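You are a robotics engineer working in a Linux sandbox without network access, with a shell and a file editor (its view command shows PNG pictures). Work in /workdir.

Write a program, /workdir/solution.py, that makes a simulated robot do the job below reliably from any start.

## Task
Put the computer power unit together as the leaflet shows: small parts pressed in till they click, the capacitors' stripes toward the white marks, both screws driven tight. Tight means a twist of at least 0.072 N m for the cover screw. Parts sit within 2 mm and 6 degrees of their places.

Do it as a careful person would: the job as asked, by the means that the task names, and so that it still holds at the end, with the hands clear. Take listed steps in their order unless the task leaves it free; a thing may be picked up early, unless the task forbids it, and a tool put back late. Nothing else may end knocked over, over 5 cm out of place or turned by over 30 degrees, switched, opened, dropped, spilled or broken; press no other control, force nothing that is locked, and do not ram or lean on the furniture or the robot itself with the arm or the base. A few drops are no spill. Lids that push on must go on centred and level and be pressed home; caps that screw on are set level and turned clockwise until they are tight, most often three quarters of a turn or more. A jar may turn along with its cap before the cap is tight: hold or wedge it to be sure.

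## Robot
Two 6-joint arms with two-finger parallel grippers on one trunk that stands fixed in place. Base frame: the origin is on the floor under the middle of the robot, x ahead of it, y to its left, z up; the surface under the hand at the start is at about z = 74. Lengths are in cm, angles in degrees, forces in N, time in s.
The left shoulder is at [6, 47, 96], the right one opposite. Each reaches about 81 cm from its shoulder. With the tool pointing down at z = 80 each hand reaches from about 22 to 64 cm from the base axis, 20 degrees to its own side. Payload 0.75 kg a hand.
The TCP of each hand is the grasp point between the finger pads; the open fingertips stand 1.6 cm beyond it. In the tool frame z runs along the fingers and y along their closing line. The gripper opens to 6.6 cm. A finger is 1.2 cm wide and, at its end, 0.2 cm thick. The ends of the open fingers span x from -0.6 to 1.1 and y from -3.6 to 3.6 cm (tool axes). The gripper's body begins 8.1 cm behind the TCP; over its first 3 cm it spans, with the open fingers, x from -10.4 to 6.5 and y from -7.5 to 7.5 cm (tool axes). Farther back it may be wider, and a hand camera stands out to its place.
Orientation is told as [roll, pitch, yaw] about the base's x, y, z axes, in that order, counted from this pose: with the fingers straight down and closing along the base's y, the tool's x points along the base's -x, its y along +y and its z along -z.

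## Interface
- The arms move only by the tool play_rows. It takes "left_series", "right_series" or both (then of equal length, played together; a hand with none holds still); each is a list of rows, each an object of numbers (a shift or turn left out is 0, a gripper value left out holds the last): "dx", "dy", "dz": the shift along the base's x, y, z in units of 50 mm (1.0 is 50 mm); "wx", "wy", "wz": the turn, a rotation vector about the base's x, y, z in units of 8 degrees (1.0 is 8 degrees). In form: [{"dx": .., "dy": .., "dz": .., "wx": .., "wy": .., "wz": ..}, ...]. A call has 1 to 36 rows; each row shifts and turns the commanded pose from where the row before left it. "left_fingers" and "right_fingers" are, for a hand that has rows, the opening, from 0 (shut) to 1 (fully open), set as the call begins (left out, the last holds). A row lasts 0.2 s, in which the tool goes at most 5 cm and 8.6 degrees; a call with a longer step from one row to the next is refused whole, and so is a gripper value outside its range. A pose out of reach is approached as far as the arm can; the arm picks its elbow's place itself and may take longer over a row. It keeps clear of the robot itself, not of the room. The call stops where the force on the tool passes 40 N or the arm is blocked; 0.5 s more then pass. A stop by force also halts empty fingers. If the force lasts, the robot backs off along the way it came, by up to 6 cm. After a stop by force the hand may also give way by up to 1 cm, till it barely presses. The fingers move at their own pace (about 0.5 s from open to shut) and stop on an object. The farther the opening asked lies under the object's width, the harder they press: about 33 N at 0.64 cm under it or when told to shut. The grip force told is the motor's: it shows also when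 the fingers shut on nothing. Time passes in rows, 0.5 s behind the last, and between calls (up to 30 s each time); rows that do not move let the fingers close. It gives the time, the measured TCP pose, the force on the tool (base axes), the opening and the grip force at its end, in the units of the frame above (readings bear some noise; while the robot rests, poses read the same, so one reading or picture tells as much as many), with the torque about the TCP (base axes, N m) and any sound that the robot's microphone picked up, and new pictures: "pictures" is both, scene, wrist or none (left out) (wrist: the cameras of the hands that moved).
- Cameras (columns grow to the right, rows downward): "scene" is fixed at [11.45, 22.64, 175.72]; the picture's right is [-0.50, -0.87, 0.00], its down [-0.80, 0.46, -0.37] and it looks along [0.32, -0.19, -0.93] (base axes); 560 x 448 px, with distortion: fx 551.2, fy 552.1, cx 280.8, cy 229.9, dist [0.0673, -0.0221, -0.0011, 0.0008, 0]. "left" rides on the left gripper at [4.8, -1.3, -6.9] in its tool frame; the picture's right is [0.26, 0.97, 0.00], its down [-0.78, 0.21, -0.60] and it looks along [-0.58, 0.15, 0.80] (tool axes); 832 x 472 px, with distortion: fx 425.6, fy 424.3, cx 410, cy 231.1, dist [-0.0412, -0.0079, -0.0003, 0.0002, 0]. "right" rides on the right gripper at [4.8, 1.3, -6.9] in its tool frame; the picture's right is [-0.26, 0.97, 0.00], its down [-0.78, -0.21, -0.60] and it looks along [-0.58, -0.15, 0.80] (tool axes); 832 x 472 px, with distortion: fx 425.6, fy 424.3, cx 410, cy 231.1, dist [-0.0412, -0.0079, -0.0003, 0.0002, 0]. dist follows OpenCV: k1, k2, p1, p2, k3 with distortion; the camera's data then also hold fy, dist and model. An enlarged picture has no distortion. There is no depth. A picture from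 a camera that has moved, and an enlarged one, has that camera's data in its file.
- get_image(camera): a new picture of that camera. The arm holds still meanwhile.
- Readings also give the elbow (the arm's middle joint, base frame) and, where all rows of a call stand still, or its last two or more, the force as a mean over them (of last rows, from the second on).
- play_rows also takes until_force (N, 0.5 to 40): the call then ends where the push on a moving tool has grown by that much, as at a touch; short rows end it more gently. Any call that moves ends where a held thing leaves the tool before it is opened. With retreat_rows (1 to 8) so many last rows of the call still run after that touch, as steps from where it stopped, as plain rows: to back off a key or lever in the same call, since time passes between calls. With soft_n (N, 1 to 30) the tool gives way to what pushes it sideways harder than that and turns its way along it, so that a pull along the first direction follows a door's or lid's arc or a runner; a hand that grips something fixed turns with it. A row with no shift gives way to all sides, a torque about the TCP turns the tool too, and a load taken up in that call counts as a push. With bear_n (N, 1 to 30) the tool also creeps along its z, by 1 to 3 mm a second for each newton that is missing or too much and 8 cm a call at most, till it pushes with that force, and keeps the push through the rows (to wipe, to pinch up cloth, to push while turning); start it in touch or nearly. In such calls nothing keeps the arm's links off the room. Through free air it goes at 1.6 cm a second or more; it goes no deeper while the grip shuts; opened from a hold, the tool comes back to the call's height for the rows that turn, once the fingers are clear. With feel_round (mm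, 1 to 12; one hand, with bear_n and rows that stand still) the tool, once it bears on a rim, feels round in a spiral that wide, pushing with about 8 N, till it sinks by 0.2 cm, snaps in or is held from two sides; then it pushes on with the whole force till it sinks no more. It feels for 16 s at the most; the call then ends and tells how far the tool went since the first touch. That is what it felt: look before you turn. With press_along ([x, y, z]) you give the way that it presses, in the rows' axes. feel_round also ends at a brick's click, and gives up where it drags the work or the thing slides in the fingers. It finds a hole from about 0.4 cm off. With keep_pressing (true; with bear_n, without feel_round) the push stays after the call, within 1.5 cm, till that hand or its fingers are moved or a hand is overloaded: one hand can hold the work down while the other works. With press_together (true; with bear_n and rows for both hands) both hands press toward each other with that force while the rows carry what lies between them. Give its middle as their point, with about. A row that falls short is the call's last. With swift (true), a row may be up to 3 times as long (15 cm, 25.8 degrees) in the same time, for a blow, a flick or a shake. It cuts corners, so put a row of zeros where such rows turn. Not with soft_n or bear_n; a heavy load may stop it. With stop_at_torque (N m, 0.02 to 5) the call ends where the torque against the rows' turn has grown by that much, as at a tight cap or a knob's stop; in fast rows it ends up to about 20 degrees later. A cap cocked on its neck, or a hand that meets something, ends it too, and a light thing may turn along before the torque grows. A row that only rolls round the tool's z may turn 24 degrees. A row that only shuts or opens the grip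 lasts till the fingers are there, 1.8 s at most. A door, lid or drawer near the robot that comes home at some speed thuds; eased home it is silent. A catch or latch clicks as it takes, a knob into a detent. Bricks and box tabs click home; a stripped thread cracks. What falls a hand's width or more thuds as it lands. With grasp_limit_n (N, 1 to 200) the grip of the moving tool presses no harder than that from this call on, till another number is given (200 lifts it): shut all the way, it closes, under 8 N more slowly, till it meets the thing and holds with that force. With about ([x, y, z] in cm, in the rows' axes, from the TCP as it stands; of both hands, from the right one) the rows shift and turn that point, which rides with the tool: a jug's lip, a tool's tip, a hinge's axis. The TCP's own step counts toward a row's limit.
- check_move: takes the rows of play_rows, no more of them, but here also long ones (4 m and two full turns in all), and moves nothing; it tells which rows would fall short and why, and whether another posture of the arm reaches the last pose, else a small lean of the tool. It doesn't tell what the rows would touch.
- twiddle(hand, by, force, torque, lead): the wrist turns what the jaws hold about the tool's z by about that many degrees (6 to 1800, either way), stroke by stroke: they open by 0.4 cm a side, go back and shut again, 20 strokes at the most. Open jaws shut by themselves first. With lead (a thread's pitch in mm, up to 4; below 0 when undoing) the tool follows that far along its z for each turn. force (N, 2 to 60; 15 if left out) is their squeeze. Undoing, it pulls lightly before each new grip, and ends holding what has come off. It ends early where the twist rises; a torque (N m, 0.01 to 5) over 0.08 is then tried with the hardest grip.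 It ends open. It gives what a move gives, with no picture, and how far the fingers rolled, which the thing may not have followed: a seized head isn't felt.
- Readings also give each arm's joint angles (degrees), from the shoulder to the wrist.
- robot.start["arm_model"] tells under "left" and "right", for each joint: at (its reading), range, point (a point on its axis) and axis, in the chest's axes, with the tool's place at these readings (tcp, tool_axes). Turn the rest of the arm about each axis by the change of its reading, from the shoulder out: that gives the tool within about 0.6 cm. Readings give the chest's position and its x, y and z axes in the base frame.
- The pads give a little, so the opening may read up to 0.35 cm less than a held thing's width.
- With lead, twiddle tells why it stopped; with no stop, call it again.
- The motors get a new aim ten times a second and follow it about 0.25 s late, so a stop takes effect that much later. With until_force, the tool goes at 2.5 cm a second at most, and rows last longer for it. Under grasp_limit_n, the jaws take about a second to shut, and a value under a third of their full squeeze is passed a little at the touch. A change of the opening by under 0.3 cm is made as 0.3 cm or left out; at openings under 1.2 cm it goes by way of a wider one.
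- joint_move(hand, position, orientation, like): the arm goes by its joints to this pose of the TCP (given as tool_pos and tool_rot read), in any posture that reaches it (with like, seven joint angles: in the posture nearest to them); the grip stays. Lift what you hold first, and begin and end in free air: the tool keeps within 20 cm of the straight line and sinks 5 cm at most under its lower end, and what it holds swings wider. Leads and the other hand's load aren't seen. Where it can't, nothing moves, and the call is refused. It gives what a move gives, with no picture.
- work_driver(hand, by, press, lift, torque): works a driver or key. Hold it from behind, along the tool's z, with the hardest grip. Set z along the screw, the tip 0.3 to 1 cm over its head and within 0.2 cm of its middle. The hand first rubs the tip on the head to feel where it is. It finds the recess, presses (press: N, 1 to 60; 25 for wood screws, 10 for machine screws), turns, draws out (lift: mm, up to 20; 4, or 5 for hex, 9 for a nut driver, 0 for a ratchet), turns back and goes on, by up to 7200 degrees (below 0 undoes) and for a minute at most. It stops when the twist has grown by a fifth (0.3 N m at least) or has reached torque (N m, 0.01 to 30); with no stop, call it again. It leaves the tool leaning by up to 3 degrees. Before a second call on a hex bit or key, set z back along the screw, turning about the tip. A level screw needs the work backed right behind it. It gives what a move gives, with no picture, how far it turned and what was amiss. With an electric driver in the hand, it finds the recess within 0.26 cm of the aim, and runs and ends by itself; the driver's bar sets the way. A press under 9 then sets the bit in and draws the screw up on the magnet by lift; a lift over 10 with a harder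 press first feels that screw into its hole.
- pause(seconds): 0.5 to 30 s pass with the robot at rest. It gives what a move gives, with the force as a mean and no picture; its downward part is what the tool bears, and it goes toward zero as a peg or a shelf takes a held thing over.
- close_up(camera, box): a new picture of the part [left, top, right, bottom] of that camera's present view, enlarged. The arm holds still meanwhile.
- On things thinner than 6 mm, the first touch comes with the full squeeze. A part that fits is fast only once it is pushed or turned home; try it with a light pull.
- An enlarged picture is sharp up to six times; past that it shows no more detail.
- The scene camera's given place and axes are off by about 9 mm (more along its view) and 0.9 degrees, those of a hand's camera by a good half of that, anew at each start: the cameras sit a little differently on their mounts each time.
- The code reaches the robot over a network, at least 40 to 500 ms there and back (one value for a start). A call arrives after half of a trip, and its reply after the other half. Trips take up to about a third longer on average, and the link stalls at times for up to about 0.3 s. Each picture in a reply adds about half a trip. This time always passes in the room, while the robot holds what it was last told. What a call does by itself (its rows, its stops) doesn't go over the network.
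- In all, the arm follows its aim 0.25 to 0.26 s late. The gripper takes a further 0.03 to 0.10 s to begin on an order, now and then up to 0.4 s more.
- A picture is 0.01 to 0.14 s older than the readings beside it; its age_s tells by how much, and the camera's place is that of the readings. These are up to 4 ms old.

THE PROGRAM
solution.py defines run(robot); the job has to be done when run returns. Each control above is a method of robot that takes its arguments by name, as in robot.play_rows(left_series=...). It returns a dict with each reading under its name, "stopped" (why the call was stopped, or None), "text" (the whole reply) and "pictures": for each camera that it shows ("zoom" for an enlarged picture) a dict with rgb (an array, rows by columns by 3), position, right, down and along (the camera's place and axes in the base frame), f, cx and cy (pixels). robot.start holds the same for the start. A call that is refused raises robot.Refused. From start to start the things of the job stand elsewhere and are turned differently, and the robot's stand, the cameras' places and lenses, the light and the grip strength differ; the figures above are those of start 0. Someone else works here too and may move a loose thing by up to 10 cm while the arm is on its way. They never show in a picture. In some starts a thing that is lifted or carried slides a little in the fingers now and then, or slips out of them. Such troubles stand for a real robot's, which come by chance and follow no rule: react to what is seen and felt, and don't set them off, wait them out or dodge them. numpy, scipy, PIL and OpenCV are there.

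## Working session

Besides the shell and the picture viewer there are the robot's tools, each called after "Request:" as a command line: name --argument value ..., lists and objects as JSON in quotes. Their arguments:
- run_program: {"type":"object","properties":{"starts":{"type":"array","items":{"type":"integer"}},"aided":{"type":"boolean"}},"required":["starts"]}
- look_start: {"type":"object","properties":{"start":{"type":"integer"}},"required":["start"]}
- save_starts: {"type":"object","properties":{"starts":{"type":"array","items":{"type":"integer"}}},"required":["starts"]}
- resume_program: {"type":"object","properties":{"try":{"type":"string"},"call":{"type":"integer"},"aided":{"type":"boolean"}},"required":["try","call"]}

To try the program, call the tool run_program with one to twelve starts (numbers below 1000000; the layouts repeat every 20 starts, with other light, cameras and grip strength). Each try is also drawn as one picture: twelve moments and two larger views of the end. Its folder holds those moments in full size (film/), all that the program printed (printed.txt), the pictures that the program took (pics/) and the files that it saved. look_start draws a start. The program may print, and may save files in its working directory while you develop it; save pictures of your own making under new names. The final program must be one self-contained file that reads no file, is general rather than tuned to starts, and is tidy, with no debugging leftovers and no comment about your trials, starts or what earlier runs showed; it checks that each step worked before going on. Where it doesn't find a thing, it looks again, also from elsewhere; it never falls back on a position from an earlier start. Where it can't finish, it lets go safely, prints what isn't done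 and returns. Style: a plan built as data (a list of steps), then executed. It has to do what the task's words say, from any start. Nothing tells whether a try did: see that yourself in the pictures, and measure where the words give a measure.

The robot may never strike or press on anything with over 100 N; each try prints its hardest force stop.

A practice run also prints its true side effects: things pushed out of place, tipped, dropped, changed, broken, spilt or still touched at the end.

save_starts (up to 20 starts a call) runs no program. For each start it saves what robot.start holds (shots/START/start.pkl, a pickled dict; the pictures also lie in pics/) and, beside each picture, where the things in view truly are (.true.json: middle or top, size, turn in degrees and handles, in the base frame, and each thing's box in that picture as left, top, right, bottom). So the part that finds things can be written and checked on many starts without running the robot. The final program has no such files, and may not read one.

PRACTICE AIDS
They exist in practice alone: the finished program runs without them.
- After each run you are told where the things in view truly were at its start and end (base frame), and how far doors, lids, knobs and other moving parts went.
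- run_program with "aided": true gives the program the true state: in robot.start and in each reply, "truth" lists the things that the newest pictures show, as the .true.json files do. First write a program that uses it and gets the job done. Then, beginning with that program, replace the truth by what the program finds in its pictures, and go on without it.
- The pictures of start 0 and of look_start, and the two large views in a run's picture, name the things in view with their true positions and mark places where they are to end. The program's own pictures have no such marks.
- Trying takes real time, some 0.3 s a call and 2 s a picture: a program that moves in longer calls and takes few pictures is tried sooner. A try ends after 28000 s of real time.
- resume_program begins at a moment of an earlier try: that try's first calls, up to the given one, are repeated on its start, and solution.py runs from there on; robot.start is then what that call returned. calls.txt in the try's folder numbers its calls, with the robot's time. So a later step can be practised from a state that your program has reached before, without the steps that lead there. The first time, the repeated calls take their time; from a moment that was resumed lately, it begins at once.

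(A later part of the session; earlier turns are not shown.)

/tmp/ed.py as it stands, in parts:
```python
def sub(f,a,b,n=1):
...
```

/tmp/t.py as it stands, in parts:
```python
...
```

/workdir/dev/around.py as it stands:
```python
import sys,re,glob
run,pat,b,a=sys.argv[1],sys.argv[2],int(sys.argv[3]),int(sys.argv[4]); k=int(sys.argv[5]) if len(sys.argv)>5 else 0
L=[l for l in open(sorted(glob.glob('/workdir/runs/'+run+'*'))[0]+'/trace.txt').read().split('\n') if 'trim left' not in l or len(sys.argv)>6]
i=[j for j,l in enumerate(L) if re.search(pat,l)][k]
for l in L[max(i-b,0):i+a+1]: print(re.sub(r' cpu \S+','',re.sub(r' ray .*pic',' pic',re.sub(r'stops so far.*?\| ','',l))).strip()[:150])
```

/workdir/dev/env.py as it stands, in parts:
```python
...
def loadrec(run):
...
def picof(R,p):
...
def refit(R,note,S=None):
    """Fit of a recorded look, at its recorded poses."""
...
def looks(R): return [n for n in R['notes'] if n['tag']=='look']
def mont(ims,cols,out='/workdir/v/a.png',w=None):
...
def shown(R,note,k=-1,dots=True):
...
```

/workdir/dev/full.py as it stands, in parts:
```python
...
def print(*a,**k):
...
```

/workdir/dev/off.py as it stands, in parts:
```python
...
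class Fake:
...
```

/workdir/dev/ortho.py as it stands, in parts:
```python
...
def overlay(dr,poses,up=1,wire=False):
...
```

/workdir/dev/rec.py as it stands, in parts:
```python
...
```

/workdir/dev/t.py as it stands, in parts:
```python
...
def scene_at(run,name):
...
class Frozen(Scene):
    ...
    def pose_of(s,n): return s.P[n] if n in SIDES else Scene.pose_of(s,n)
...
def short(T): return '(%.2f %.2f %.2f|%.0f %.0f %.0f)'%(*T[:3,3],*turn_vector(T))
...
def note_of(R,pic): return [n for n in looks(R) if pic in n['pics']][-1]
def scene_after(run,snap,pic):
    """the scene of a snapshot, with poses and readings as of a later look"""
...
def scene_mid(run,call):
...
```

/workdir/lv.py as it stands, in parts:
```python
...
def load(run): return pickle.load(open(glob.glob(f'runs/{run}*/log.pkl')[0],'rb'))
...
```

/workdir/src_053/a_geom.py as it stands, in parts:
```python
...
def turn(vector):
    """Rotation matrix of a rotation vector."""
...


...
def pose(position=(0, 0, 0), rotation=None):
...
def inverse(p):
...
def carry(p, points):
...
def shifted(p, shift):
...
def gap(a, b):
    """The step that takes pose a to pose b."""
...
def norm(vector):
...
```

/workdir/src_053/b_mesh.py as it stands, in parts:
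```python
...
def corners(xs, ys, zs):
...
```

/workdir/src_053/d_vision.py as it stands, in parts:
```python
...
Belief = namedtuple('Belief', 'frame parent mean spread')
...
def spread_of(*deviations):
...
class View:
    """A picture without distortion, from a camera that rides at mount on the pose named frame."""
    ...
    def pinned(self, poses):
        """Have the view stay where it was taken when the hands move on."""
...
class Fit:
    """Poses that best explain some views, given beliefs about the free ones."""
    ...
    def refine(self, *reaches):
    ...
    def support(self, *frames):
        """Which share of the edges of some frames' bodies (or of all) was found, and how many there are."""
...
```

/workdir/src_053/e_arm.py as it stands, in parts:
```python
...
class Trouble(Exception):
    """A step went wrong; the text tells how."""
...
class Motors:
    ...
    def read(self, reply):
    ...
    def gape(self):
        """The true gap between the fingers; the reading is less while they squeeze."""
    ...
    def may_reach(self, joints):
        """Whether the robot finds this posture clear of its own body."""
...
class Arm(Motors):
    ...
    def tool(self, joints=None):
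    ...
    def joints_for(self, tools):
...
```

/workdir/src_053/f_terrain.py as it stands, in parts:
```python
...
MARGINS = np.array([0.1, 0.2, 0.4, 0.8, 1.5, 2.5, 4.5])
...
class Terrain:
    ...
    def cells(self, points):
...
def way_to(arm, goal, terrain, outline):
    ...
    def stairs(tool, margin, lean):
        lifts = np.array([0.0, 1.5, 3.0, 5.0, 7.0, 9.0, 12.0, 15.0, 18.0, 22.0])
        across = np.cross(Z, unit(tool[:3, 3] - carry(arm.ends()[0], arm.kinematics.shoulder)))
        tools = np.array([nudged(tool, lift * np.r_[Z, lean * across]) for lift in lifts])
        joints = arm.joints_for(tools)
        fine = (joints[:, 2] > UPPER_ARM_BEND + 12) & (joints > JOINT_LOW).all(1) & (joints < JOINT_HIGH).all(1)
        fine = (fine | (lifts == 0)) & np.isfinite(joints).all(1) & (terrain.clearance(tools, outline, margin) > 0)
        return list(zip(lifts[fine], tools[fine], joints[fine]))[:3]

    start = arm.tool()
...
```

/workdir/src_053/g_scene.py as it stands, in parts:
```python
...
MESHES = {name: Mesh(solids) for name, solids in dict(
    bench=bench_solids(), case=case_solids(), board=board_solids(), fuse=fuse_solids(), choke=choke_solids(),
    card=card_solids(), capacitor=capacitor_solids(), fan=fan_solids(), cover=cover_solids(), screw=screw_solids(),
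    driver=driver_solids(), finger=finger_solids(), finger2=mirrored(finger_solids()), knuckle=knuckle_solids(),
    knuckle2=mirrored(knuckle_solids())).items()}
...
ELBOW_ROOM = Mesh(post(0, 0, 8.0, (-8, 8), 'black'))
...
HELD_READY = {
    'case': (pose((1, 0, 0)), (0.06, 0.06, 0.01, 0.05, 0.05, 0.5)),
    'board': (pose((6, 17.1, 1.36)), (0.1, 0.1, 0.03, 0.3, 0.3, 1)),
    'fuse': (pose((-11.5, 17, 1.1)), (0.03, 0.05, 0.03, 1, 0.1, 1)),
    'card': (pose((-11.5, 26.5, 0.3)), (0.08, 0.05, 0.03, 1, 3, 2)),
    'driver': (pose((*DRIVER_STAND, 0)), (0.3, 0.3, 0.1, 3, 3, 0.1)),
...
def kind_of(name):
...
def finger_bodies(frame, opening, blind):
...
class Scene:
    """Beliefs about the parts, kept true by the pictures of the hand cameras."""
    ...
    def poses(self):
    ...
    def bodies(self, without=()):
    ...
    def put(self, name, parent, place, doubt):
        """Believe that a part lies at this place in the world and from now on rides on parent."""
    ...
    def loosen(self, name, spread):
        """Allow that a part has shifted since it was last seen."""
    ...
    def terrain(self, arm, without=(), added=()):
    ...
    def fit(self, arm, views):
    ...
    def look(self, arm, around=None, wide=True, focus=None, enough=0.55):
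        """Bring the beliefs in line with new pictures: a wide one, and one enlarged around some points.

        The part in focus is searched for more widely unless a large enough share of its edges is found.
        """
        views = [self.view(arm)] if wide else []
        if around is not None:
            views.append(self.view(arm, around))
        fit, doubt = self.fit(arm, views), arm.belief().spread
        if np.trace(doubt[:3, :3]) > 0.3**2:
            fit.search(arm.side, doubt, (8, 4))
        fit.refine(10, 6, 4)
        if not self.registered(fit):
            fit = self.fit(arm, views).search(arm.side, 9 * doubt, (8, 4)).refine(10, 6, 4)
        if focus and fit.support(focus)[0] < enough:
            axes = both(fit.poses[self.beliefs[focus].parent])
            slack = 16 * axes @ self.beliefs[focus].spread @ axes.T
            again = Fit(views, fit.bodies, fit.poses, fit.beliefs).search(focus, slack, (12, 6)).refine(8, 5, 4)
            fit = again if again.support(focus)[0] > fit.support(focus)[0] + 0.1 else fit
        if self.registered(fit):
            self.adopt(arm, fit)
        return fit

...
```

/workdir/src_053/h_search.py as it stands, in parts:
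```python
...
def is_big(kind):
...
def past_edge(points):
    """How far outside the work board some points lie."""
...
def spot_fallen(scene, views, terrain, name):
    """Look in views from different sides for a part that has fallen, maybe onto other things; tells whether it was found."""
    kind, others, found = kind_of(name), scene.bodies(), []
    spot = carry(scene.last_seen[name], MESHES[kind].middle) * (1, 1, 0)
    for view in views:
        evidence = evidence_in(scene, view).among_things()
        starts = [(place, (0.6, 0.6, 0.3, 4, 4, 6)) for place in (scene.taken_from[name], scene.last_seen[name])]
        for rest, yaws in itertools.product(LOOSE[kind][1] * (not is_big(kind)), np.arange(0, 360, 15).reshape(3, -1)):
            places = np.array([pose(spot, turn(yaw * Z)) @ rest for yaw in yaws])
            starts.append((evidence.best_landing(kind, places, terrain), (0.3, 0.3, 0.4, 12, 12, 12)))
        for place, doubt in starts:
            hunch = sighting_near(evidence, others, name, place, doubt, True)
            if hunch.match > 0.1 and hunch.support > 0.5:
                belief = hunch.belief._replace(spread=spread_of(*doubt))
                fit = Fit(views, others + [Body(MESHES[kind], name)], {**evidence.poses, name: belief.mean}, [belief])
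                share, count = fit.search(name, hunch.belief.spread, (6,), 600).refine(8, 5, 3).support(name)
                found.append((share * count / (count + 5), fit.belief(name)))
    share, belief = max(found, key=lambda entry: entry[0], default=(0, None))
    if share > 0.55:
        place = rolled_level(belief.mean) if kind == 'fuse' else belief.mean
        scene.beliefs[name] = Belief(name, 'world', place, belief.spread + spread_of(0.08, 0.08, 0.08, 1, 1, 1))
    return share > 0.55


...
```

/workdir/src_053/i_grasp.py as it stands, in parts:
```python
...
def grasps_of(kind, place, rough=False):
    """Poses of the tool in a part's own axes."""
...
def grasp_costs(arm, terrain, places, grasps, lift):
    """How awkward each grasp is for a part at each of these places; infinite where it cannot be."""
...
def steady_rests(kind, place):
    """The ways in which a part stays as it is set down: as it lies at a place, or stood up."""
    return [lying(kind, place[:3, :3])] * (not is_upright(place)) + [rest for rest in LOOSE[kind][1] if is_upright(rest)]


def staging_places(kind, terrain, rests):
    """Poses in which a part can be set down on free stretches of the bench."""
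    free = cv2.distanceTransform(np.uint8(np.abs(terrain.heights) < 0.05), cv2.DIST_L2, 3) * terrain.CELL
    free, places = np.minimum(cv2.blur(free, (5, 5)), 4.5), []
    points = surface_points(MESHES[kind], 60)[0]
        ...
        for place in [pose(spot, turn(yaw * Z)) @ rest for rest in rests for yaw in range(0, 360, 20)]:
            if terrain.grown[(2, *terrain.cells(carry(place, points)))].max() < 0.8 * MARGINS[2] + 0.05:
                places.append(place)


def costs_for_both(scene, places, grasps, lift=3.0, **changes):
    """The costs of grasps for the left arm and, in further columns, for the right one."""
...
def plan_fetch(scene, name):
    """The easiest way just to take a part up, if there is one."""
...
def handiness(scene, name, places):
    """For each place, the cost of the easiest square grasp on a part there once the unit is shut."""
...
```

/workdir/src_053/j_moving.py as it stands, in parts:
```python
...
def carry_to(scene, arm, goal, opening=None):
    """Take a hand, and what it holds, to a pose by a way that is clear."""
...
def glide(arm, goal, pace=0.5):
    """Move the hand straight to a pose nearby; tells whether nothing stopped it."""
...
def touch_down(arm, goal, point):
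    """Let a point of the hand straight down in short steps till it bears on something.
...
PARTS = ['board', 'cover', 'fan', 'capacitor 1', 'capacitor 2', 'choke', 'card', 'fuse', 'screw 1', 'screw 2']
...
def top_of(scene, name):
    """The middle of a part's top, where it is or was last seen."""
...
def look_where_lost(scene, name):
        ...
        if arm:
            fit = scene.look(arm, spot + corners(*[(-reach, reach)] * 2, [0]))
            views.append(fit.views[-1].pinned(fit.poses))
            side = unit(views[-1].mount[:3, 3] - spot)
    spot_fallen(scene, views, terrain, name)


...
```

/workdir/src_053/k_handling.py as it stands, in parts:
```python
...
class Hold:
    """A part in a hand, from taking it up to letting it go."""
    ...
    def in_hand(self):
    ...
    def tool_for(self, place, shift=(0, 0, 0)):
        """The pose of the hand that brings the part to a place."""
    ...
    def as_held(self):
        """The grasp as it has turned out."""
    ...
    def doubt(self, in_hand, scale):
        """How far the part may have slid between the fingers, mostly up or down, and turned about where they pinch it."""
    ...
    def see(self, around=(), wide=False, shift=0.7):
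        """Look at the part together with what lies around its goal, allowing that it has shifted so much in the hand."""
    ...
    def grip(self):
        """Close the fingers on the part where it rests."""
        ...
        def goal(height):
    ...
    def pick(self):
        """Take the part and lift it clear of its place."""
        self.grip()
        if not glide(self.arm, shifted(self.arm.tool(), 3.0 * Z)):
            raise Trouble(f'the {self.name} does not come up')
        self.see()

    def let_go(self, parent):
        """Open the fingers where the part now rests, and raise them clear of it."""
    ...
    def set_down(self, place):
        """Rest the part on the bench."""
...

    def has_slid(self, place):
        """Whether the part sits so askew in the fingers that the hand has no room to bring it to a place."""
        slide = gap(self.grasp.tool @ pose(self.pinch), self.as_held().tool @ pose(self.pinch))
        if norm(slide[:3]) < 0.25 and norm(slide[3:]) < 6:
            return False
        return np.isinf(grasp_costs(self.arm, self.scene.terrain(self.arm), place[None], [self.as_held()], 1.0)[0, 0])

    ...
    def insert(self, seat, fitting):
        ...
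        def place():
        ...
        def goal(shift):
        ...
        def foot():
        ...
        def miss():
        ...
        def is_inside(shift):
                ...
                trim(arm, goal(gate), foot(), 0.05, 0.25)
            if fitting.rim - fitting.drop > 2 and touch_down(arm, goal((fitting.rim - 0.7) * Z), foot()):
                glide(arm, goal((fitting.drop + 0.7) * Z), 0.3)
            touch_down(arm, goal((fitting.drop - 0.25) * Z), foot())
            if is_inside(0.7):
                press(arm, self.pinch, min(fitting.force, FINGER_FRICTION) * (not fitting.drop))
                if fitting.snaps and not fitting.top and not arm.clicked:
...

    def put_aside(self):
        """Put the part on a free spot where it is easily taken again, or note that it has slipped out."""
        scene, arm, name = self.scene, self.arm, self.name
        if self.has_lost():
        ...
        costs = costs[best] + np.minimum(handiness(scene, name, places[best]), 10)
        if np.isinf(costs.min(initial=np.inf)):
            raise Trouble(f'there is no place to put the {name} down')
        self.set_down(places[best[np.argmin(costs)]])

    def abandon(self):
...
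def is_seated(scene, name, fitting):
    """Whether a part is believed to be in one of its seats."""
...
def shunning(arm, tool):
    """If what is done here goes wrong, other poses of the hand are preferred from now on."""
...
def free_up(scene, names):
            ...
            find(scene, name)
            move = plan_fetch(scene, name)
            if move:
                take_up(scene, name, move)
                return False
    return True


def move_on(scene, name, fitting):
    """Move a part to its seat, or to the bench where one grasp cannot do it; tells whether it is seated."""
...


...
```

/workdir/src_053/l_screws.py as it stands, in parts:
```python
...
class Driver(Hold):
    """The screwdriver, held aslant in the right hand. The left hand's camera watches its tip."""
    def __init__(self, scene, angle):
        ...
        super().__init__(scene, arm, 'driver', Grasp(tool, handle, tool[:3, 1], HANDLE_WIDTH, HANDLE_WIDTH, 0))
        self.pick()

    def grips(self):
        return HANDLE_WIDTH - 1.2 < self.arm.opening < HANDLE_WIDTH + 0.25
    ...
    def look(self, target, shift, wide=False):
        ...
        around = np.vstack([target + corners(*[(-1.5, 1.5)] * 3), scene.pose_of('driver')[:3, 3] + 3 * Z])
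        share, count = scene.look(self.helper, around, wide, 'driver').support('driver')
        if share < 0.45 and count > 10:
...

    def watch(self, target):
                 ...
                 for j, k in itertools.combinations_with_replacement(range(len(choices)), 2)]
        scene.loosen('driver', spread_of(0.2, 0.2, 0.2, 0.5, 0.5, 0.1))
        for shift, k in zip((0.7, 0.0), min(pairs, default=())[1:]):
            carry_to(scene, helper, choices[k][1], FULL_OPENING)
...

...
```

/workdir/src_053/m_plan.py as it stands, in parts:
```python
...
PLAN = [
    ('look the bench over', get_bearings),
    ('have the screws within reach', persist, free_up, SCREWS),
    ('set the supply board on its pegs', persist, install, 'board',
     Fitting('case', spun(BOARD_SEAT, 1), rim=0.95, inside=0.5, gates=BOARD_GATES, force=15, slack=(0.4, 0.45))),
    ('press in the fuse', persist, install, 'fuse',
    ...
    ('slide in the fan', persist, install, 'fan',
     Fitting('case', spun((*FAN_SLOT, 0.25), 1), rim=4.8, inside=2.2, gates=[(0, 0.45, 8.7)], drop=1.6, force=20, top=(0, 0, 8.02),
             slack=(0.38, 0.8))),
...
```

```bash
cd /workdir && export OMP_NUM_THREADS=1 OPENBLAS_NUM_THREADS=1; cat > /tmp/a.py <<'E'
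exec(open('/workdir/dev/t.py').read())
R,S=scene_mid('053_start86',358)
n=note_of(R,94); P=n['poses']; S.beliefs['capacitor 1']=S.beliefs['capacitor 1']._replace(mean=inverse(P['right'])@P['capacitor 1'])
Fake.play_rows=lambda s,**k: s.start
arm=S.arms['right']; H=S.hold; name=H.name; scene=S; self=H
self.grasp = self.as_held()._replace(width=arm.gape())
places = staging_places(kind_of(name), scene.terrain(arm), steady_rests(kind_of(name), self.rest) or [np.eye(4)])
costs = np.min([grasp_costs(arm, scene.terrain(arm), pose(height * Z) @ places, [self.grasp], 3.0)[:, 0] + 10 * height for height in (0.4, 0.8, 1.3)], 0)
costs += 0.03 * np.linalg.norm(places[:, :3, 3] - arm.tool()[:3, 3], axis=1)
best = np.argsort(costs)[:24]
c = costs[best] + np.minimum(handiness(scene, name, places[best]), 10)
for k in np.argsort(c)[:6]:
    P=places[best[k]]
    try: carry_to(S,arm,H.tool_for(P,2*Z)); r='ok'
    except Trouble as e: r=e
    print(c[k].round(2),short(P),arm.joints_for(H.tool_for(P,2*Z)),arm.joints_for(H.tool_for(P)),r)
mont([shown(R,note_of(R,92)),shown(R,note_of(R,94))],2)
E
rm -f v/a.png; python3 /tmp/a.py
```

```text
4.91 (1.96 -30.26 1.17|82 -61 79) [ 12.67  25.59 113.75  29.72  49.68  60.67] [ 12.68  28.56 113.85  31.35  47.12  58.33] the right hand finds no clear way
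5.01 (6.24 -32.16 1.17|109 -33 106) [12.76 39.58 86.4  14.79 73.96 36.32] [12.77 41.92 86.5  15.05 71.64 35.53] ok
5.02 (6.73 -31.66 1.17|96 -48 93) [10.8  36.11 93.24 20.74 65.77 49.54] [10.81 38.56 93.35 21.28 63.44 48.37] ok
5.04 (7.36 -31.36 1.17|82 -61 79) [  9.78  32.31 100.7   26.37  56.14  62.66] [  9.78  34.92 100.8   27.4   53.79  60.97] ok
5.06 (8.06 -31.29 1.17|67 -71 65) [  9.98  28.58 107.98  31.4   45.57  76.5 ] [  9.99  31.37 108.08  33.25  43.2   74.02] ok
5.09 (8.74 -31.47 1.17|52 -79 50) [ 11.65  25.32 114.29  34.56  34.56  92.84] [ 11.66  28.3  114.39  37.78  32.16  89.08] ok
```

View /workdir/v/a.png

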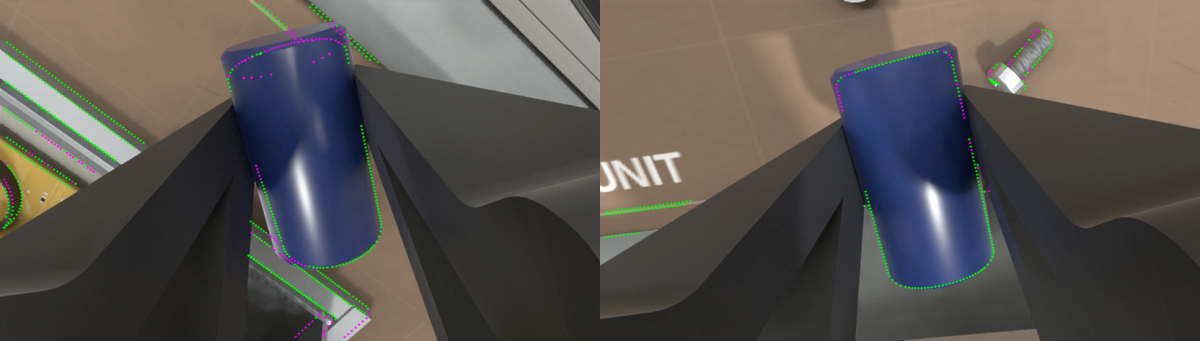

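```bash
cd /workdir && export OMP_NUM_THREADS=1 OPENBLAS_NUM_THREADS=1; cat dev/ed.py; cat > /tmp/e.py <<'E'
exec(open('/workdir/dev/ed.py').read())
sub('f_terrain.py',"""        return list(zip(lifts[fine], tools[fine], joints[fine]))[:3]
""","""        steps = list(zip(lifts[fine], tools[fine], joints[fine]))
        return steps[:3] + steps[:2:-3]
""")
sub('g_scene.py',"again.support(focus)[0] > fit.support(focus)[0] + 0.1 else fit","again.support(focus)[0] > max(fit.support(focus)[0] + 0.1, 0.4) else fit")
sub('k_handling.py',"""            if fitting.rim - fitting.drop > 2 and touch_down(arm, goal((fitting.rim - 0.7) * Z), foot()):
                glide(arm, goal((fitting.drop + 0.7) * Z), 0.3)
            touch_down(arm, goal((fitting.drop - 0.25) * Z), foot())
            if is_inside(0.7):
""","""            guided = fitting.rim - fitting.drop > 2 and touch_down(arm, goal((fitting.rim - 0.7) * Z), foot())
            if guided:
                glide(arm, goal((fitting.drop + 0.7) * Z), 0.3)
            touch_down(arm, goal((fitting.drop - 0.25) * Z), foot())
            if guided and miss()[2] < inside or is_inside(0.7):
""")
sub('m_plan.py',"rim=4.8, inside=2.2","rim=4.8, inside=3.5")
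sub('j_moving.py',"""            fit = scene.look(arm, spot + corners(*[(-reach, reach)] * 2, [0]))
            views.append(fit.views[-1].pinned(fit.poses))
""","""            fit = scene.look(arm, spot + corners(*[(-reach, reach)] * 2, [0]))
            views.append(fit.views[-1].pinned(scene.poses()))
""")
sub('h_search.py',"""        starts = [(place, (0.6, 0.6, 0.3, 4, 4, 6)) for place in (scene.taken_from[name], scene.last_seen[name])]
""","""        starts = [(place, (0.6, 0.6, 0.4, 4, 4, 6)) for place in (scene.taken_from[name], *below)]
""")
sub('h_search.py',"""    spot = carry(scene.last_seen[name], MESHES[kind].middle) * (1, 1, 0)
""","""    last = scene.last_seen[name]
    spot = carry(last, MESHES[kind].middle) * (1, 1, 0)
    falls = last[2, 3] - np.arange(0.5, min(last[2, 3], 6.0), 1.0) if is_big(kind) else []
    below = [shifted(last, -fall * Z) for fall in (0, *falls)]
""")
E
python3 /tmp/e.py; grep -n "def pinned" -A8 src/d_vision.py; python3 dev/mid.py 053_start82 887 891
```

```text
def sub(f,a,b,n=1):
    f='/workdir/'+f; s=open(f).read(); assert s.count(a)>=1,(f,a); open(f,'w').write(s.replace(a,b) if n==0 else s.replace(a,b,n))
def between(f,a,b,new):
    f='/workdir/'+f; s=open(f).read(); i=s.index(a); j=s.index(b,i) if b else len(s); open(f,'w').write(s[:i]+new+s[j:])
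63:    def pinned(self, poses):
64-        """Have the view stay where it was taken when the hands move on."""
65-        self.bodies = [body._replace(frame='world', offset=poses[body.frame] @ body.offset) for body in self.bodies]
66-        self.frame, self.mount = 'world', self.camera(poses)
67-        return self
68-
69-    def pixels(self, local):
70-        return self.f * local[..., :2] / np.maximum(local[..., 2:], 0.05) + self.centre
71-
Setback: the cover has slipped.
saved 887 None
saved 891 NoneTraceback (most recent call last):
  File "/tmp/e.py", line 2, in <module>
    sub('f_terrain.py',"""        return list(zip(lifts[fine], tools[fine], joints[fine]))[:3]
    ~~~^^^^^^^^^^^^^^^^^^^^^^^^^^^^^^^^^^^^^^^^^^^^^^^^^^^^^^^^^^^^^^^^^^^^^^^^^^^^^^^^^^^^^^^
    ""","""        steps = list(zip(lifts[fine], tools[fine], joints[fine]))
    ^^^^^^^^^^^^^^^^^^^^^^^^^^^^^^^^^^^^^^^^^^^^^^^^^^^^^^^^^^^^^^^^^^^^^^^^
            return steps[:3] + steps[:2:-3]
            ^^^^^^^^^^^^^^^^^^^^^^^^^^^^^^^
    """)
    ^^^^
  File "<string>", line 2, in sub
FileNotFoundError: [Errno 2] No such file or directory: '/workdir/f_terrain.py'
```

```bash
cd /workdir && export OMP_NUM_THREADS=1 OPENBLAS_NUM_THREADS=1; sed -i "s|f='/workdir/'+f;|f='/workdir/'+('' if '/' in f else 'src/')+f;|g" dev/ed.py; python3 /tmp/e.py; rm -f v/a.png; cat > /tmp/a.py <<'E'
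exec(open('/workdir/dev/t.py').read())
views=[]
for call,pic in ((886,234),(890,236)):
    R,S=scene_mid('053_start82',call+1); arm=S.arms['right']
    views.append(View(picof(R,pic),'right',arm.mount,finger_bodies('right',arm.gape(),True)).pinned(S.poses()))
t=time.time(); print(spot_fallen(S,views,S.terrain(arm),'cover'),time.time()-t); print(short(S.pose_of('cover')), is_seated(S,'cover',PLAN[10][4]))
f=Fit(views,S.bodies(),S.poses(),[S.beliefs['cover']]).refine(5,3); print(f.support('cover'))
mont([overlay(d,f.poses) for d in f.drawings],2)
E
python3 /tmp/a.py
```

```text
True 2.46814227104187
(1.04 0.05 0.69|0 1 -180) True
(np.float64(0.7743478893591386), np.float64(673.73))
```

View /workdir/v/a.png

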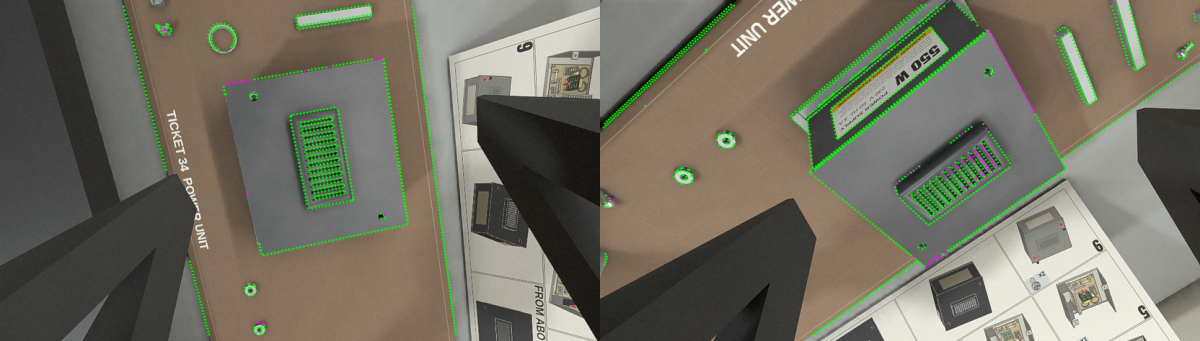

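```bash
cd /workdir && export OMP_NUM_THREADS=1 OPENBLAS_NUM_THREADS=1; cat > /tmp/e.py <<'E'
exec(open('/workdir/dev/ed.py').read())
sub('k_handling.py','''    def put_aside(self):
        """Put the part on a free spot where it is easily taken again, or note that it has slipped out."""
''','''    def put_aside(self, spared=()):
        """Put the part where it is easily taken again, away from the spots to be spared, or note that it has slipped out."""
''')
sub('k_handling.py',"""        places = staging_places(kind_of(name), scene.terrain(arm), steady_rests(kind_of(name), self.rest) or [np.eye(4)])
""","""        ground = scene.terrain(arm, added=[(ELBOW_ROOM, pose(spot)) for spot in spared])
        places = staging_places(kind_of(name), ground, steady_rests(kind_of(name), self.rest) or [np.eye(4)])
""")
sub('k_handling.py',"""        if np.isinf(costs.min(initial=np.inf)):
            raise Trouble(f'there is no place to put the {name} down')
        self.set_down(places[best[np.argmin(costs)]])
""","""        for place in places[best[np.argsort(costs)[:np.isfinite(costs).sum()]]]:
            if arm.may_reach(arm.joints_for(self.tool_for(place))):
                with shunning(arm, self.tool_for(place)):
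                    self.set_down(place)
                return
        raise Trouble(f'there is no place to put the {name} down')
""")
sub('k_handling.py',"""        move = plan_fetch(scene, name)
        if not move:
            raise Trouble(f'no hand can take the {name}')
        take_up(scene, name, move)
        return False
""","""        move = plan_fetch(scene, name)
        if move:
            take_up(scene, name, move)
        else:
            make_room(scene, name)
        return False
""")
sub('k_handling.py','''def move_on(scene''','''def make_room(scene, name):
    """Move a loose part away that keeps the hands from this one."""
    def distance(other):
        return norm((top_of(scene, other) - here[:3, 3])[:2]) - MESHES[kind_of(other)].radius

    here = scene.pose_of(name)
    grasps = grasps_of(kind_of(name), here) + grasps_of(kind_of(name), here, True)
    loose = [other for other in PARTS if other != name and other in scene.beliefs and scene.beliefs[other].parent == 'world']
    for other in sorted(loose, key=distance)[:3]:
        move = np.isfinite(costs_for_both(scene, here[None], grasps, without=[other])).any() and plan_fetch(scene, other)
        if move:
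            take_up(scene, other, move).put_aside([here[:3, 3]])
            return
    raise Trouble(f'no hand can take the {name}')


def move_on(scene''')
sub('i_grasp.py',"""            if terrain.grown[(2, *terrain.cells(carry(place, points)))].max() < 0.8 * MARGINS[2] + 0.05:
                places.append(place)
""","""            outline = carry(place, points)
            if terrain.grown[(2, *terrain.cells(outline))].max() < 0.8 * MARGINS[2] + 0.05:
                places += [place] * int(kind != 'cover' or past_edge(outline).max() < 0)
""")
E
python3 /tmp/e.py; cat > /tmp/a.py <<'E'
exec(open('/workdir/dev/t.py').read())
Fake.play_rows=lambda s,**k: s.start
Fake.check_move=lambda s,**k: {'text':''}
def take_up(scene,name,move):
    H=Hold(scene,move.arm,name,move.grasp); scene.beliefs[name]=Belief(name,move.arm.side,inverse(move.grasp.tool),np.eye(6)); scene.hold=H; print('took',name,move.arm.side); move.arm.opening=move.grasp.width; return H
def sd(H,place): print('set down',H.name,short(H.rest),'->',short(place)); H.scene.put(H.name,'world',place,(.1,)*6); H.scene.hold=None
Hold.set_down=sd; Hold.has_lost=lambda s:False
R,S=scene_after('053_start84','s5',112)
t=time.time(); make_room(S,'capacitor 1'); print(time.time()-t); m=plan_fetch(S,'capacitor 1'); print(m and short(S.pose_of('capacitor 1')@m.grasp.tool))
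for run,name,P in (('053_start84','capacitor 1',(13.28,-12.51,1.06,-63,-70,-66)),('049_start75','capacitor 1',(10.38,-6.81,1.08,-100,-45,-100))):
    S=scene_at(run,'s5'); S.put(name,'world',pose(P[:3],turn(np.array(P[3:],float))),(.1,)*6)
    try: make_room(S,name); m=plan_fetch(S,name); print(m and short(S.pose_of(name)@m.grasp.tool))
    except Trouble as e: print(e)
E
python3 /tmp/a.py
```

```text
took cover right
set down cover (4.17 -20.58 0.10|-0 0 -13) -> (1.50 -25.40 0.00|-0 -0 -100)
1.7281103134155273
(9.70 -10.26 2.22|-123 -121 -24)
took cover right
set down cover (4.17 -20.48 0.06|-0 0 -12) -> (1.50 -25.40 0.00|0 0 -60)
(12.73 -9.81 2.73|-103 120 13)
took cover right
set down cover (0.91 -18.10 0.06|-0 0 173) -> (1.50 -25.40 0.00|-0 -0 -100)
(11.16 -6.70 2.54|-8 171 32)
```

```bash
cd /workdir && export OMP_NUM_THREADS=1 OPENBLAS_NUM_THREADS=1; cat > /tmp/a.py <<'E'
exec(open('/workdir/dev/t.py').read())
for d in sorted(glob.glob('/workdir/runs/04[3469]_*')+glob.glob('/workdir/runs/053_*')):
    R=pickle.load(open(d+'/rec.pkl','rb')); out=[]
    for n in R['notes']:
        if n['tag']=='look' and n['parents'].get('driver')=='right':
            P=n['poses']; p=carry(inverse(P['driver'])@P['right'],np.array([.2,0,0]))-(0,0,16.3)
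            if n['side']=='right': out.append('| %.2f s%.2f'%(p[2],n['support']['driver'][0])); k=0
            elif len(n['pics'])==2: out.append('%.2f'%p[2])
    if out: print(d.split('/')[-1],' '.join(out))
E
python3 /tmp/a.py | cut -c1-230
```

```text
043_start32 | 0.12 s0.74
043_start33 | -0.03 s0.74 0.02 0.01 0.03 -0.03 -0.06 -0.07 | -0.15 s0.54 -0.08 -0.04 -0.07 -0.06 | -0.08 s0.68 -0.06 0.05
043_start34 | -0.11 s0.74 -0.07 -0.06 -0.02 -0.09 -0.12 -0.11 | 0.06 s0.79 0.13 0.09 -0.05 -0.04
043_start36 | 0.11 s0.77 0.17 0.16 0.21 0.09 | 0.02 s0.80 0.05 0.04 0.13 0.03 -0.07 -0.05
043_start37 | -0.01 s0.72 -0.05 -0.01 -0.01 0.02 -0.07 -0.08
043_start40 | 0.07 s0.77 0.02 0.04 -0.02 0.02 -0.05 -0.04
043_start41 | -0.14 s0.71 -0.00 -0.03 -0.06 -0.04 -0.10 -0.13
043_start42 | 0.04 s0.73 0.05 0.09 0.10 0.06 0.05 0.03
043_start43 | 0.03 s0.74 -0.01 0.04 0.03 0.04 0.06 0.05
044_start44 | -0.02 s0.67 -0.06 -0.03 -0.07 -0.02 -0.05 -0.03 | 0.03 s0.75 -0.03 0.01 -0.02 -0.03
044_start47 | 0.03 s0.69 -0.00 -0.01 -0.03 -0.05 0.03 0.02
044_start49 | -0.07 s0.69 -0.04 -0.01 -0.16 -0.16 | 0.00 s0.78 0.07 0.06 -0.04 0.06 -0.02 -0.02
044_start51 | 0.09 s0.68 0.05 0.10 0.09 0.07 | -0.00 s0.66 0.10 0.15 0.09 0.08 | 0.06 s0.72 -0.03 0.02 -0.02 0.03 -0.07 -0.06 | 0.02 s0.77 0.04 0.08 0.07 0.01
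044_start52 | -0.02 s0.69 -0.04 0.02 -0.04 -0.00 -0.08 -0.03 -0.12 -0.05 -0.09 -0.06 | -0.07 s0.72 -0.07 -0.04 -0.10 -0.05
044_start54 | -0.03 s0.76 0.03 0.00 0.04 -0.05 -0.01 -0.02
044_start55 | -0.02 s0.17 0.70 1.33 1.61 1.56 1.74 1.75 1.58 1.62
046_start56 | -0.04 s0.70 -0.05 -0.03 -0.08 -0.07 | -0.10 s0.53 -0.03 -0.00 0.09 0.03 0.00 -0.01
046_start58 | -0.05 s0.69 -0.07 -0.04 -0.11 -0.08 -0.15 -0.11
046_start59 | 0.05 s0.70 0.13 0.11 0.04 0.03 0.01 0.03 | -0.05 s0.79 -0.06 -0.04 -0.11 -0.09
046_start60 | -0.04 s0.68 -0.06 -0.04 -0.25 -0.18 -0.11 -0.07 | -0.05 s0.66 -0.25 -0.19 -0.07 -0.05
046_start61 | -0.11 s0.76 0.04 0.06 -0.06 -0.06 -0.08 -0.09 | -0.08 s0.76 -0.08 -0.07 -0.07 -0.07 | 0.01 s0.62 0.04 0.03 0.04 -0.01
046_start62 | 0.06 s0.71 0.05 0.06 0.12 0.13 0.01 0.01 | -0.00 s0.72 0.07 0.05 0.02 0.01
046_start63 | 0.00 s0.76 -0.05 -0.03 -0.01 -0.00 | 0.02 s0.77 -0.01 -0.00 -0.02 0.01 0.09 0.04
046_start64 | 0.02 s0.76 -0.10 -0.06 -0.03 -0.01 -0.09 -0.04
046_start65 | -0.01 s0.73 -0.03 0.02 -0.01 0.02 -0.10 -0.07
049_start68 | -0.11 s0.71 -0.12 -0.11 -0.15 -0.12 -0.14 -0.10
049_start69 | 0.01 s0.72 0.02 0.06 0.06 0.09 -0.01 0.02
049_start70 | 0.00 s0.58 -0.02 0.01 0.01 -0.03 | -0.08 s0.78 -0.08 -0.05 -0.05 -0.03 -0.09 -0.15
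049_start73 | 0.01 s0.69 0.00 -0.03 0.02 -0.01 -0.08 -0.05 | -0.15 s0.78 -0.16 -0.12 -0.18 -0.15
049_start74 | -0.01 s0.17 0.45 0.53 1.79 1.84 | -0.07 s0.78 -0.10 -0.09 -0.01 -0.05 -0.09 -0.05
049_start75 | 0.09 s0.78 0.08 0.08 0.10 0.09 0.05 0.07 | -0.00 s0.78 0.01 0.04 -0.04 -0.02
049_start76 | 0.09 s0.66 0.05 -0.01 0.01 0.03 | 0.08 s0.68 0.12 0.15 0.15 0.21 0.20 0.18 | -0.03 s0.79 0.01 -0.05 -0.05 -0.08
049_start78 | 0.04 s0.75 -0.06 -0.02 -0.06 -0.05 -0.01 0.01
049_start79 | -0.03 s0.71 0.03 0.03 0.00 0.01 -0.06 -0.03 | -0.12 s0.80 -0.09 -0.08 -0.19 -0.18 | -0.04 s0.68 0.00 -0.00 -0.08 -0.09
053_start80 | 0.11 s0.77 0.06 0.05 0.01 0.05 | 0.09 s0.75 0.04 0.05 -0.00 0.03 0.13 0.02
053_start81 | -0.07 s0.69 0.07 0.08 0.01 -0.01 -0.16 -0.12 | 0.01 s0.79 0.06 0.06 0.03 -0.01
053_start83 | 0.03 s0.65 -0.04 -0.00 -0.08 -0.05 | 0.03 s0.75 -0.03 -0.02 -0.02 -0.01 -0.04 -0.17
053_start87 | 1.82 s0.27 1.90
053_start88 | 0.02 s0.72 0.01 -0.00 -0.07 -0.04 -0.05 -0.02
053_start89 | -0.02 s0.64 -0.13 -0.10 -0.15 -0.13 | 0.02 s0.65 -0.02 -0.01 0.03 0.08 0.00 -0.05
053_start91 | -0.10 s0.69 -0.08 -0.04 -0.10 -0.03 -0.09 -0.09
053_start92 | 0.00 s0.74 -0.08 -0.05 -0.13 -0.09 | 0.09 s0.79 -0.00 0.05 0.01 0.03 0.11 0.03
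```

```bash
cd /workdir && export OMP_NUM_THREADS=1 OPENBLAS_NUM_THREADS=1; cat > /tmp/e.py <<'E'
exec(open('/workdir/dev/ed.py').read())
sub('k_handling.py','''        """Take the part and lift it clear of its place."""
        self.grip()
        if not glide(self.arm, shifted(self.arm.tool(), 3.0 * Z)):
            raise Trouble(f'the {self.name} does not come up')
        self.see()
''','''        """Take the part and lift it clear of its place; tells whether it is seen to sit in the fingers as meant."""
        self.grip()
        if not glide(self.arm, shifted(self.arm.tool(), 3.0 * Z)):
            raise Trouble(f'the {self.name} does not come up')
        return self.see() > 0.42 and norm(self.slide()[:3]) < 0.6
''')
sub('k_handling.py','''    def has_slid(self, place):
        """Whether the part sits so askew in the fingers that the hand has no room to bring it to a place."""
        slide = gap(self.grasp.tool @ pose(self.pinch), self.as_held().tool @ pose(self.pinch))
        if norm(slide[:3]) < 0.25 and norm(slide[3:]) < 6:
''','''    def slide(self):
        """How far the fingers are from where they were to be on the part."""
        return gap(self.grasp.tool @ pose(self.pinch), self.as_held().tool @ pose(self.pinch))

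    def has_slid(self, place):
        """Whether the part sits so askew in the fingers that the hand has no room to bring it to a place."""
        if norm(self.slide()[:3]) < 0.25 and norm(self.slide()[3:]) < 6:
''')
sub('l_screws.py','''        self.pick()

''','''        if not self.pick():
            touch_down(arm, shifted(arm.tool(), -3.0 * Z), self.pinch)
            self.let_go('world')
            scene.put('driver', 'world', self.rest, HELD_READY['driver'][1])
            raise Trouble('the driver has slid in the fingers')

''')
sub('l_screws.py',"scene.look(self.helper, around, wide, 'driver').support","scene.look(self.helper, around, wide, 'driver', 1.0 if wide else 0.55).support")
sub('l_screws.py',"""        scene.loosen('driver', spread_of(0.2, 0.2, 0.2, 0.5, 0.5, 0.1))
""","""        lengthwise = np.r_[0.4 * self.in_hand()[:3, 2], 0, 0, 0]
        scene.loosen('driver', spread_of(0.2, 0.2, 0.2, 0.5, 0.5, 0.1) + np.outer(lengthwise, lengthwise))
""")
E
python3 /tmp/e.py; cat > /tmp/a.py <<'E'
exec(open('/workdir/dev/t.py').read())
for run in ['044_start55','049_start74','053_start80','053_start81','053_start83','053_start88','053_start89','053_start91','053_start92','049_start70','049_start73']:
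    R=loadrec(run); N=[n for n in looks(R) if n['parents'].get('driver')=='right']; out=[]
    for k,n in enumerate(N):
        if n['side']=='left' and len(n['pics'])==2 and N[k-1]['side']=='right':
          for slid in (0,1.75) if run[-2:] not in ('55','74') else (0,):
            P=dict(n['before']); P['driver']=P['driver']@pose(slid*Z); f=refit(R,n); ih=inverse(P['right'])@P['driver']
            S=Frozen(dict(n,poses=P)); S.beliefs={k:b._replace(spread=spread_of(.05,.05,.05,.3,.3,.3)) for k,b in S.beliefs.items()}
            class A:
                side='left'
                def belief(s): return Belief('left','world',P['left'],spread_of(.22,.22,.22,.4,.4,.4))
                def tool(s): return P['right']
            D=Driver.__new__(Driver); D.pinch=np.array([.2,0,0]); D.arm=A()
            ax=np.r_[0.4*ih[:3,2],0,0,0]
            S.beliefs['driver']=Belief('driver','right',ih,D.doubt(ih,0.8)+spread_of(.2,.2,.2,.5,.5,.1)+np.outer(ax,ax))
            S.poses=lambda:P; vs=iter(f.views); S.view=lambda *a:next(vs); S.adopt=lambda *a:None
            g=Scene.look(S,A(),1,True,'driver',1.0)
            p=carry(inverse(g.poses['driver'])@g.poses['right'],np.array([.2,0,0]))-(0,0,16.3)
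            out.append('%s%.2f s%.2f(%.2f)'%('*'*(slid>0),p[2],g.support('driver')[0],n['support']['driver'][0]))
    print(run,' | '.join(out),flush=True)
E
python3 /tmp/a.py
```

```text
044_start55 1.42 s0.78(0.68)
049_start74 1.70 s0.73(0.56) | -0.12 s0.78(0.82)
053_start80 0.03 s0.80(0.81) | *-0.11 s0.81(0.81) | 0.02 s0.82(0.82) | *-0.07 s0.83(0.82)
053_start81 -0.09 s0.83(0.88) | *-1.47 s0.48(0.88) | -0.05 s0.81(0.86) | *-0.22 s0.82(0.86)
053_start83 -0.07 s0.82(0.85) | *-0.10 s0.83(0.85) | -0.08 s0.83(0.84) | *-0.12 s0.83(0.84)
053_start88 -0.00 s0.85(0.85) | *-0.09 s0.85(0.85)
053_start89 -0.13 s0.82(0.85) | *-0.16 s0.83(0.85) | -0.02 s0.84(0.84) | *-0.04 s0.84(0.84)
053_start91 -0.11 s0.84(0.85) | *-1.51 s0.55(0.85)
053_start92 -0.12 s0.82(0.81) | *-0.20 s0.82(0.81) | -0.03 s0.84(0.83) | *-0.12 s0.84(0.83)
049_start70 -0.02 s0.84(0.84) | *-0.04 s0.84(0.84) | -0.09 s0.85(0.85) | *-0.12 s0.85(0.85)
049_start73 -0.05 s0.82(0.85) | *-0.07 s0.82(0.85) | -0.30 s0.83(0.87) | *-0.36 s0.83(0.87)
```

```bash
cd /workdir && for d in runs/049_* runs/053_*; do echo "$(basename $d): $(grep -h '^Setback' $d/trace.txt | sed 's/Setback: the //' | uniq -c | awk '{$1=$1};1' | tr '\n' ' ' | cut -c1-260)"; done; python3 dev/around.py 053_start82 'capacitor 2 has not clicked' 26 4 | cut -c1-130;  python3 dev/around.py 053_start89 'choke has not clicked' 22 3 | cut -c1-130
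```

```text
049_start68: 
049_start69: 2 capacitor 1 is not where it was. 1 capacitor 1 has not clicked. 2 fingers did not close on the screw 2. 
049_start70: 
049_start71: 2 card has not clicked. 1 card does not come up. 1 left hand was stopped short of its goal. 4 card does not go in. 
049_start72: 1 fuse has slid in the fingers. 1 fuse does not go in. 2 fuse is not where it was. 3 fuse is not to be found. 1 fuse is not where it was. 1 fuse is not to be found. 
049_start73: 1 left hand was stopped short of its goal. 
049_start74: 1 fingers did not close on the screw 2. 1 capacitor 2 does not come up. 1 driver does not find the recess. 
049_start75: 
049_start76: 
049_start77: 1 fuse has not clicked. 1 fan does not sit right. 4 Setback: no hand can take the fan. 
049_start78: 1 left hand was stopped on its way. 
049_start79: 
053_start80: 1 fingers did not close on the screw 2. 1 screw 2 does not come up. 
053_start81: 1 capacitor 2 is not where it was. 
053_start82: 1 capacitor 2 has not clicked. 1 cover has slipped. 4 cover is not to be found. 
053_start83: 
053_start84: 1 capacitor 1 is not where it was. 4 Setback: no hand can take the capacitor 1. 
053_start85: 1 fan does not come up. 1 right hand was stopped short of its goal. 1 cover is not to be found. 1 fan is not to be found. 1 fan is not where it was. 1 cover is not to be found. 1 fan is not where it was. 4 Setback: no hand can take the fan. 
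053_start86: 1 right hand was stopped short of its goal. 8 right hand finds no clear way. 
053_start87: 1 driver has turned in the fingers. 1 right hand was stopped on its way. 4 driver is not where it was. 
053_start88: 1 fingers did not close on the screw 1. 
053_start89: 1 choke has not clicked. 1 screw 2 has slid in the fingers. 
053_start91: 
053_start92: 
[594 t1038] look lwz reg 0.79/949 capacitor 2 0.84/239 (4.90 24.58 0.01|0 1 -98) pic 177
[594 t1038] examined capacitor 2 (5.89 24.57 0.06|0 1 -99)
[597 t1041] PLAN capacitor 2 left lean 7>7 w2.1 final True to (5.24 3.37 1.15|-0 -0 -0)
[598 t1044] travel left (5.59 25.25 7.63|158 -79 9) q [ 30  23 105   0  46 155]
[600 t1044] look lwz reg 0.83/948 capacitor 2 0.86/273 (4.93 24.55 0.07|0 1 -99) pic 179
[604 t1050] look lz reg 0.83/401 capacitor 2 0.86/157 (4.94 24.54 0.05|0 1 -99) pic 180
[609 t1059] look lz reg 0.83/304 capacitor 2 0.83/209 (5.05 24.38 2.99|-0 -0 -99) pic 181
[609 t1059] picked capacitor 2 opening 2.05
[612 t1073] travel left (4.94 2.83 8.04|-164 -68 -8) q [ 53  55  46  -9  81 -80]
[614 t1073] look lwz reg 0.78/2022 capacitor 2 0.82/238 (4.27 3.20 3.69|-1 0 0) pic 183
[616 t1076] look lz reg 0.77/894 capacitor 2 0.78/129 (4.26 3.40 2.03|-0 -0 0) pic 184
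[622 t1086] touch left [-0.02 -0.01 -0.32 -0.16 -0.3   0.14] F [-8.1 12.4  0.2]
[623 t1086] look lz reg 0.77/831 capacitor 2 0.75/110 (4.27 3.50 1.25|0 0 0) pic 185
[630 t1095] pressed None clicked 0
[631 t1095] look lz reg 0.77/825 capacitor 2 0.75/101 (4.20 3.44 1.24|-2 1 2) pic 186
[634 t1107] travel left (5.27 3.30 9.04|-1 -180 -1) q [51 54 46 -3 82 51]
[636 t1107] look lwz reg 0.75/2503 capacitor 2 0.72/303 (4.35 3.40 1.20|0 -1 4) pic 188
[647 t1125] touch left [-0.05 -0.06 -0.75 -0.1  -0.44  0.15] F [-0.3 -0.4  2.3]
[653 t1132] pressed None clicked 0
[656 t1143] travel left (4.85 3.00 8.60|-161 -74 -14) q [ 55  53  48 -13  80 -74]
[658 t1143] look lwz reg 0.76/2578 capacitor 2 0.69/245 (4.37 3.42 1.28|0 -2 4) pic 190
[661 t1148] look lz reg 0.76/1237 capacitor 2 0.67/139 (4.38 3.43 1.29|0 -2 4) pic 191
[665 t1154] look lz reg 0.77/801 capacitor 2 0.80/67 (4.25 3.43 1.30|-1 -1 3) pic 192
[667 t1156] look lz reg 0.78/822 capacitor 2 0.73/85 (4.18 3.45 1.77|-1 0 3) pic 193
[671 t1162] touch left [ 0.01 -0.01 -0.05  0.03 -0.12 -0.28] F [ 6.3 -8.8 -0.9]
[671 t1162] STUCK False
Setback: the capacitor 2 has not clicked.
[675 t1171] travel left (4.53 1.83 22.99|-164 24 -38) q [  61   41   47  -30   85 -134]
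[676 t1171] look lw reg 0.79/1321 pic 194
[677 t1171] look lz reg 0.81/1675 capacitor 2 0.86/158 (4.17 3.45 1.39|1 1 4) pic 195
[679 t1175] travel left (4.65 2.14 13.92|-162 -4 -35) q [  62   51   46  -32   85 -112]
[226 t408] look lz reg 0.84/598 choke 0.73/126 (-11.03 21.47 -0.07|-1 -1 140) pic 71
[234 t423] look lz reg 0.81/421 choke 0.73/129 (-11.09 21.55 2.73|-1 -1 140) pic 72
[234 t423] picked choke opening 0.89
[236 t433] travel left (0.06 3.58 7.47|179 -0 15) q [  49   57   43  -10   75 -132]
[238 t433] look lwz reg 0.74/1597 choke 0.76/165 (-0.37 3.57 3.87|-1 1 -0) pic 74
[244 t443] look lz reg 0.74/772 choke 0.79/81 (-0.54 3.49 2.36|-0 -0 -1) pic 75
[254 t460] touch left [-0.02 -0.01 -0.48 -0.45 -0.25  1.43] F [-3.2  6.2  0. ]
[255 t460] look lz reg 0.76/687 choke 0.77/80 (-0.40 3.51 1.36|-0 -2 -1) pic 76
[261 t470] PLAY left False: stopped in row 3 (left hand): the force on the tool passed its limit at 40 N (the readings are from af
[262 t471] pressed None clicked 0
[263 t471] look lz reg 0.75/690 choke 0.78/84 (-0.40 3.50 1.35|-0 -2 -1) pic 77
[266 t482] travel left (0.33 3.45 8.34|110 130 -11) q [ 44  54  48   4  70 -40]
[268 t482] look lwz reg 0.75/2802 choke 0.68/242 (-0.68 3.55 1.23|0 1 -0) pic 79
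[280 t504] touch left [-0.13  0.13 -0.88  0.71 -0.57 -0.91] F [ 0.6 -1.6  1.7]
[284 t510] pressed None clicked 0
[287 t520] travel left (-0.05 3.29 8.65|179 0 9) q [  48   60   34   -7   83 -134]
[289 t520] look lwz reg 0.76/2157 choke 0.77/214 (-0.55 3.55 1.21|-0 2 -0) pic 81
[293 t528] look lz reg 0.75/972 choke 0.70/101 (-0.56 3.56 1.24|-0 3 -0) pic 82
[297 t535] look lz reg 0.77/687 choke 0.73/53 (-0.60 3.60 1.33|0 4 -1) pic 83
[303 t544] look lz reg 0.75/725 choke 0.73/55 (-0.54 3.69 1.84|0 3 -1) pic 84
[305 t547] touch left [-0.15  0.   -0.27 -0.09  0.43 -0.13] F [-5.2  5.1 -0.8]
[305 t547] STUCK False
Setback: the choke has not clicked.
[309 t556] travel left (1.10 6.12 22.75|176 -0 37) q [  50   39   50  -21   77 -130]
[310 t556] look lw reg 0.77/1258 pic 85
[311 t556] look lz reg 0.82/1945 choke 0.82/116 (-0.50 3.55 1.62|-2 1 0) pic 86
```

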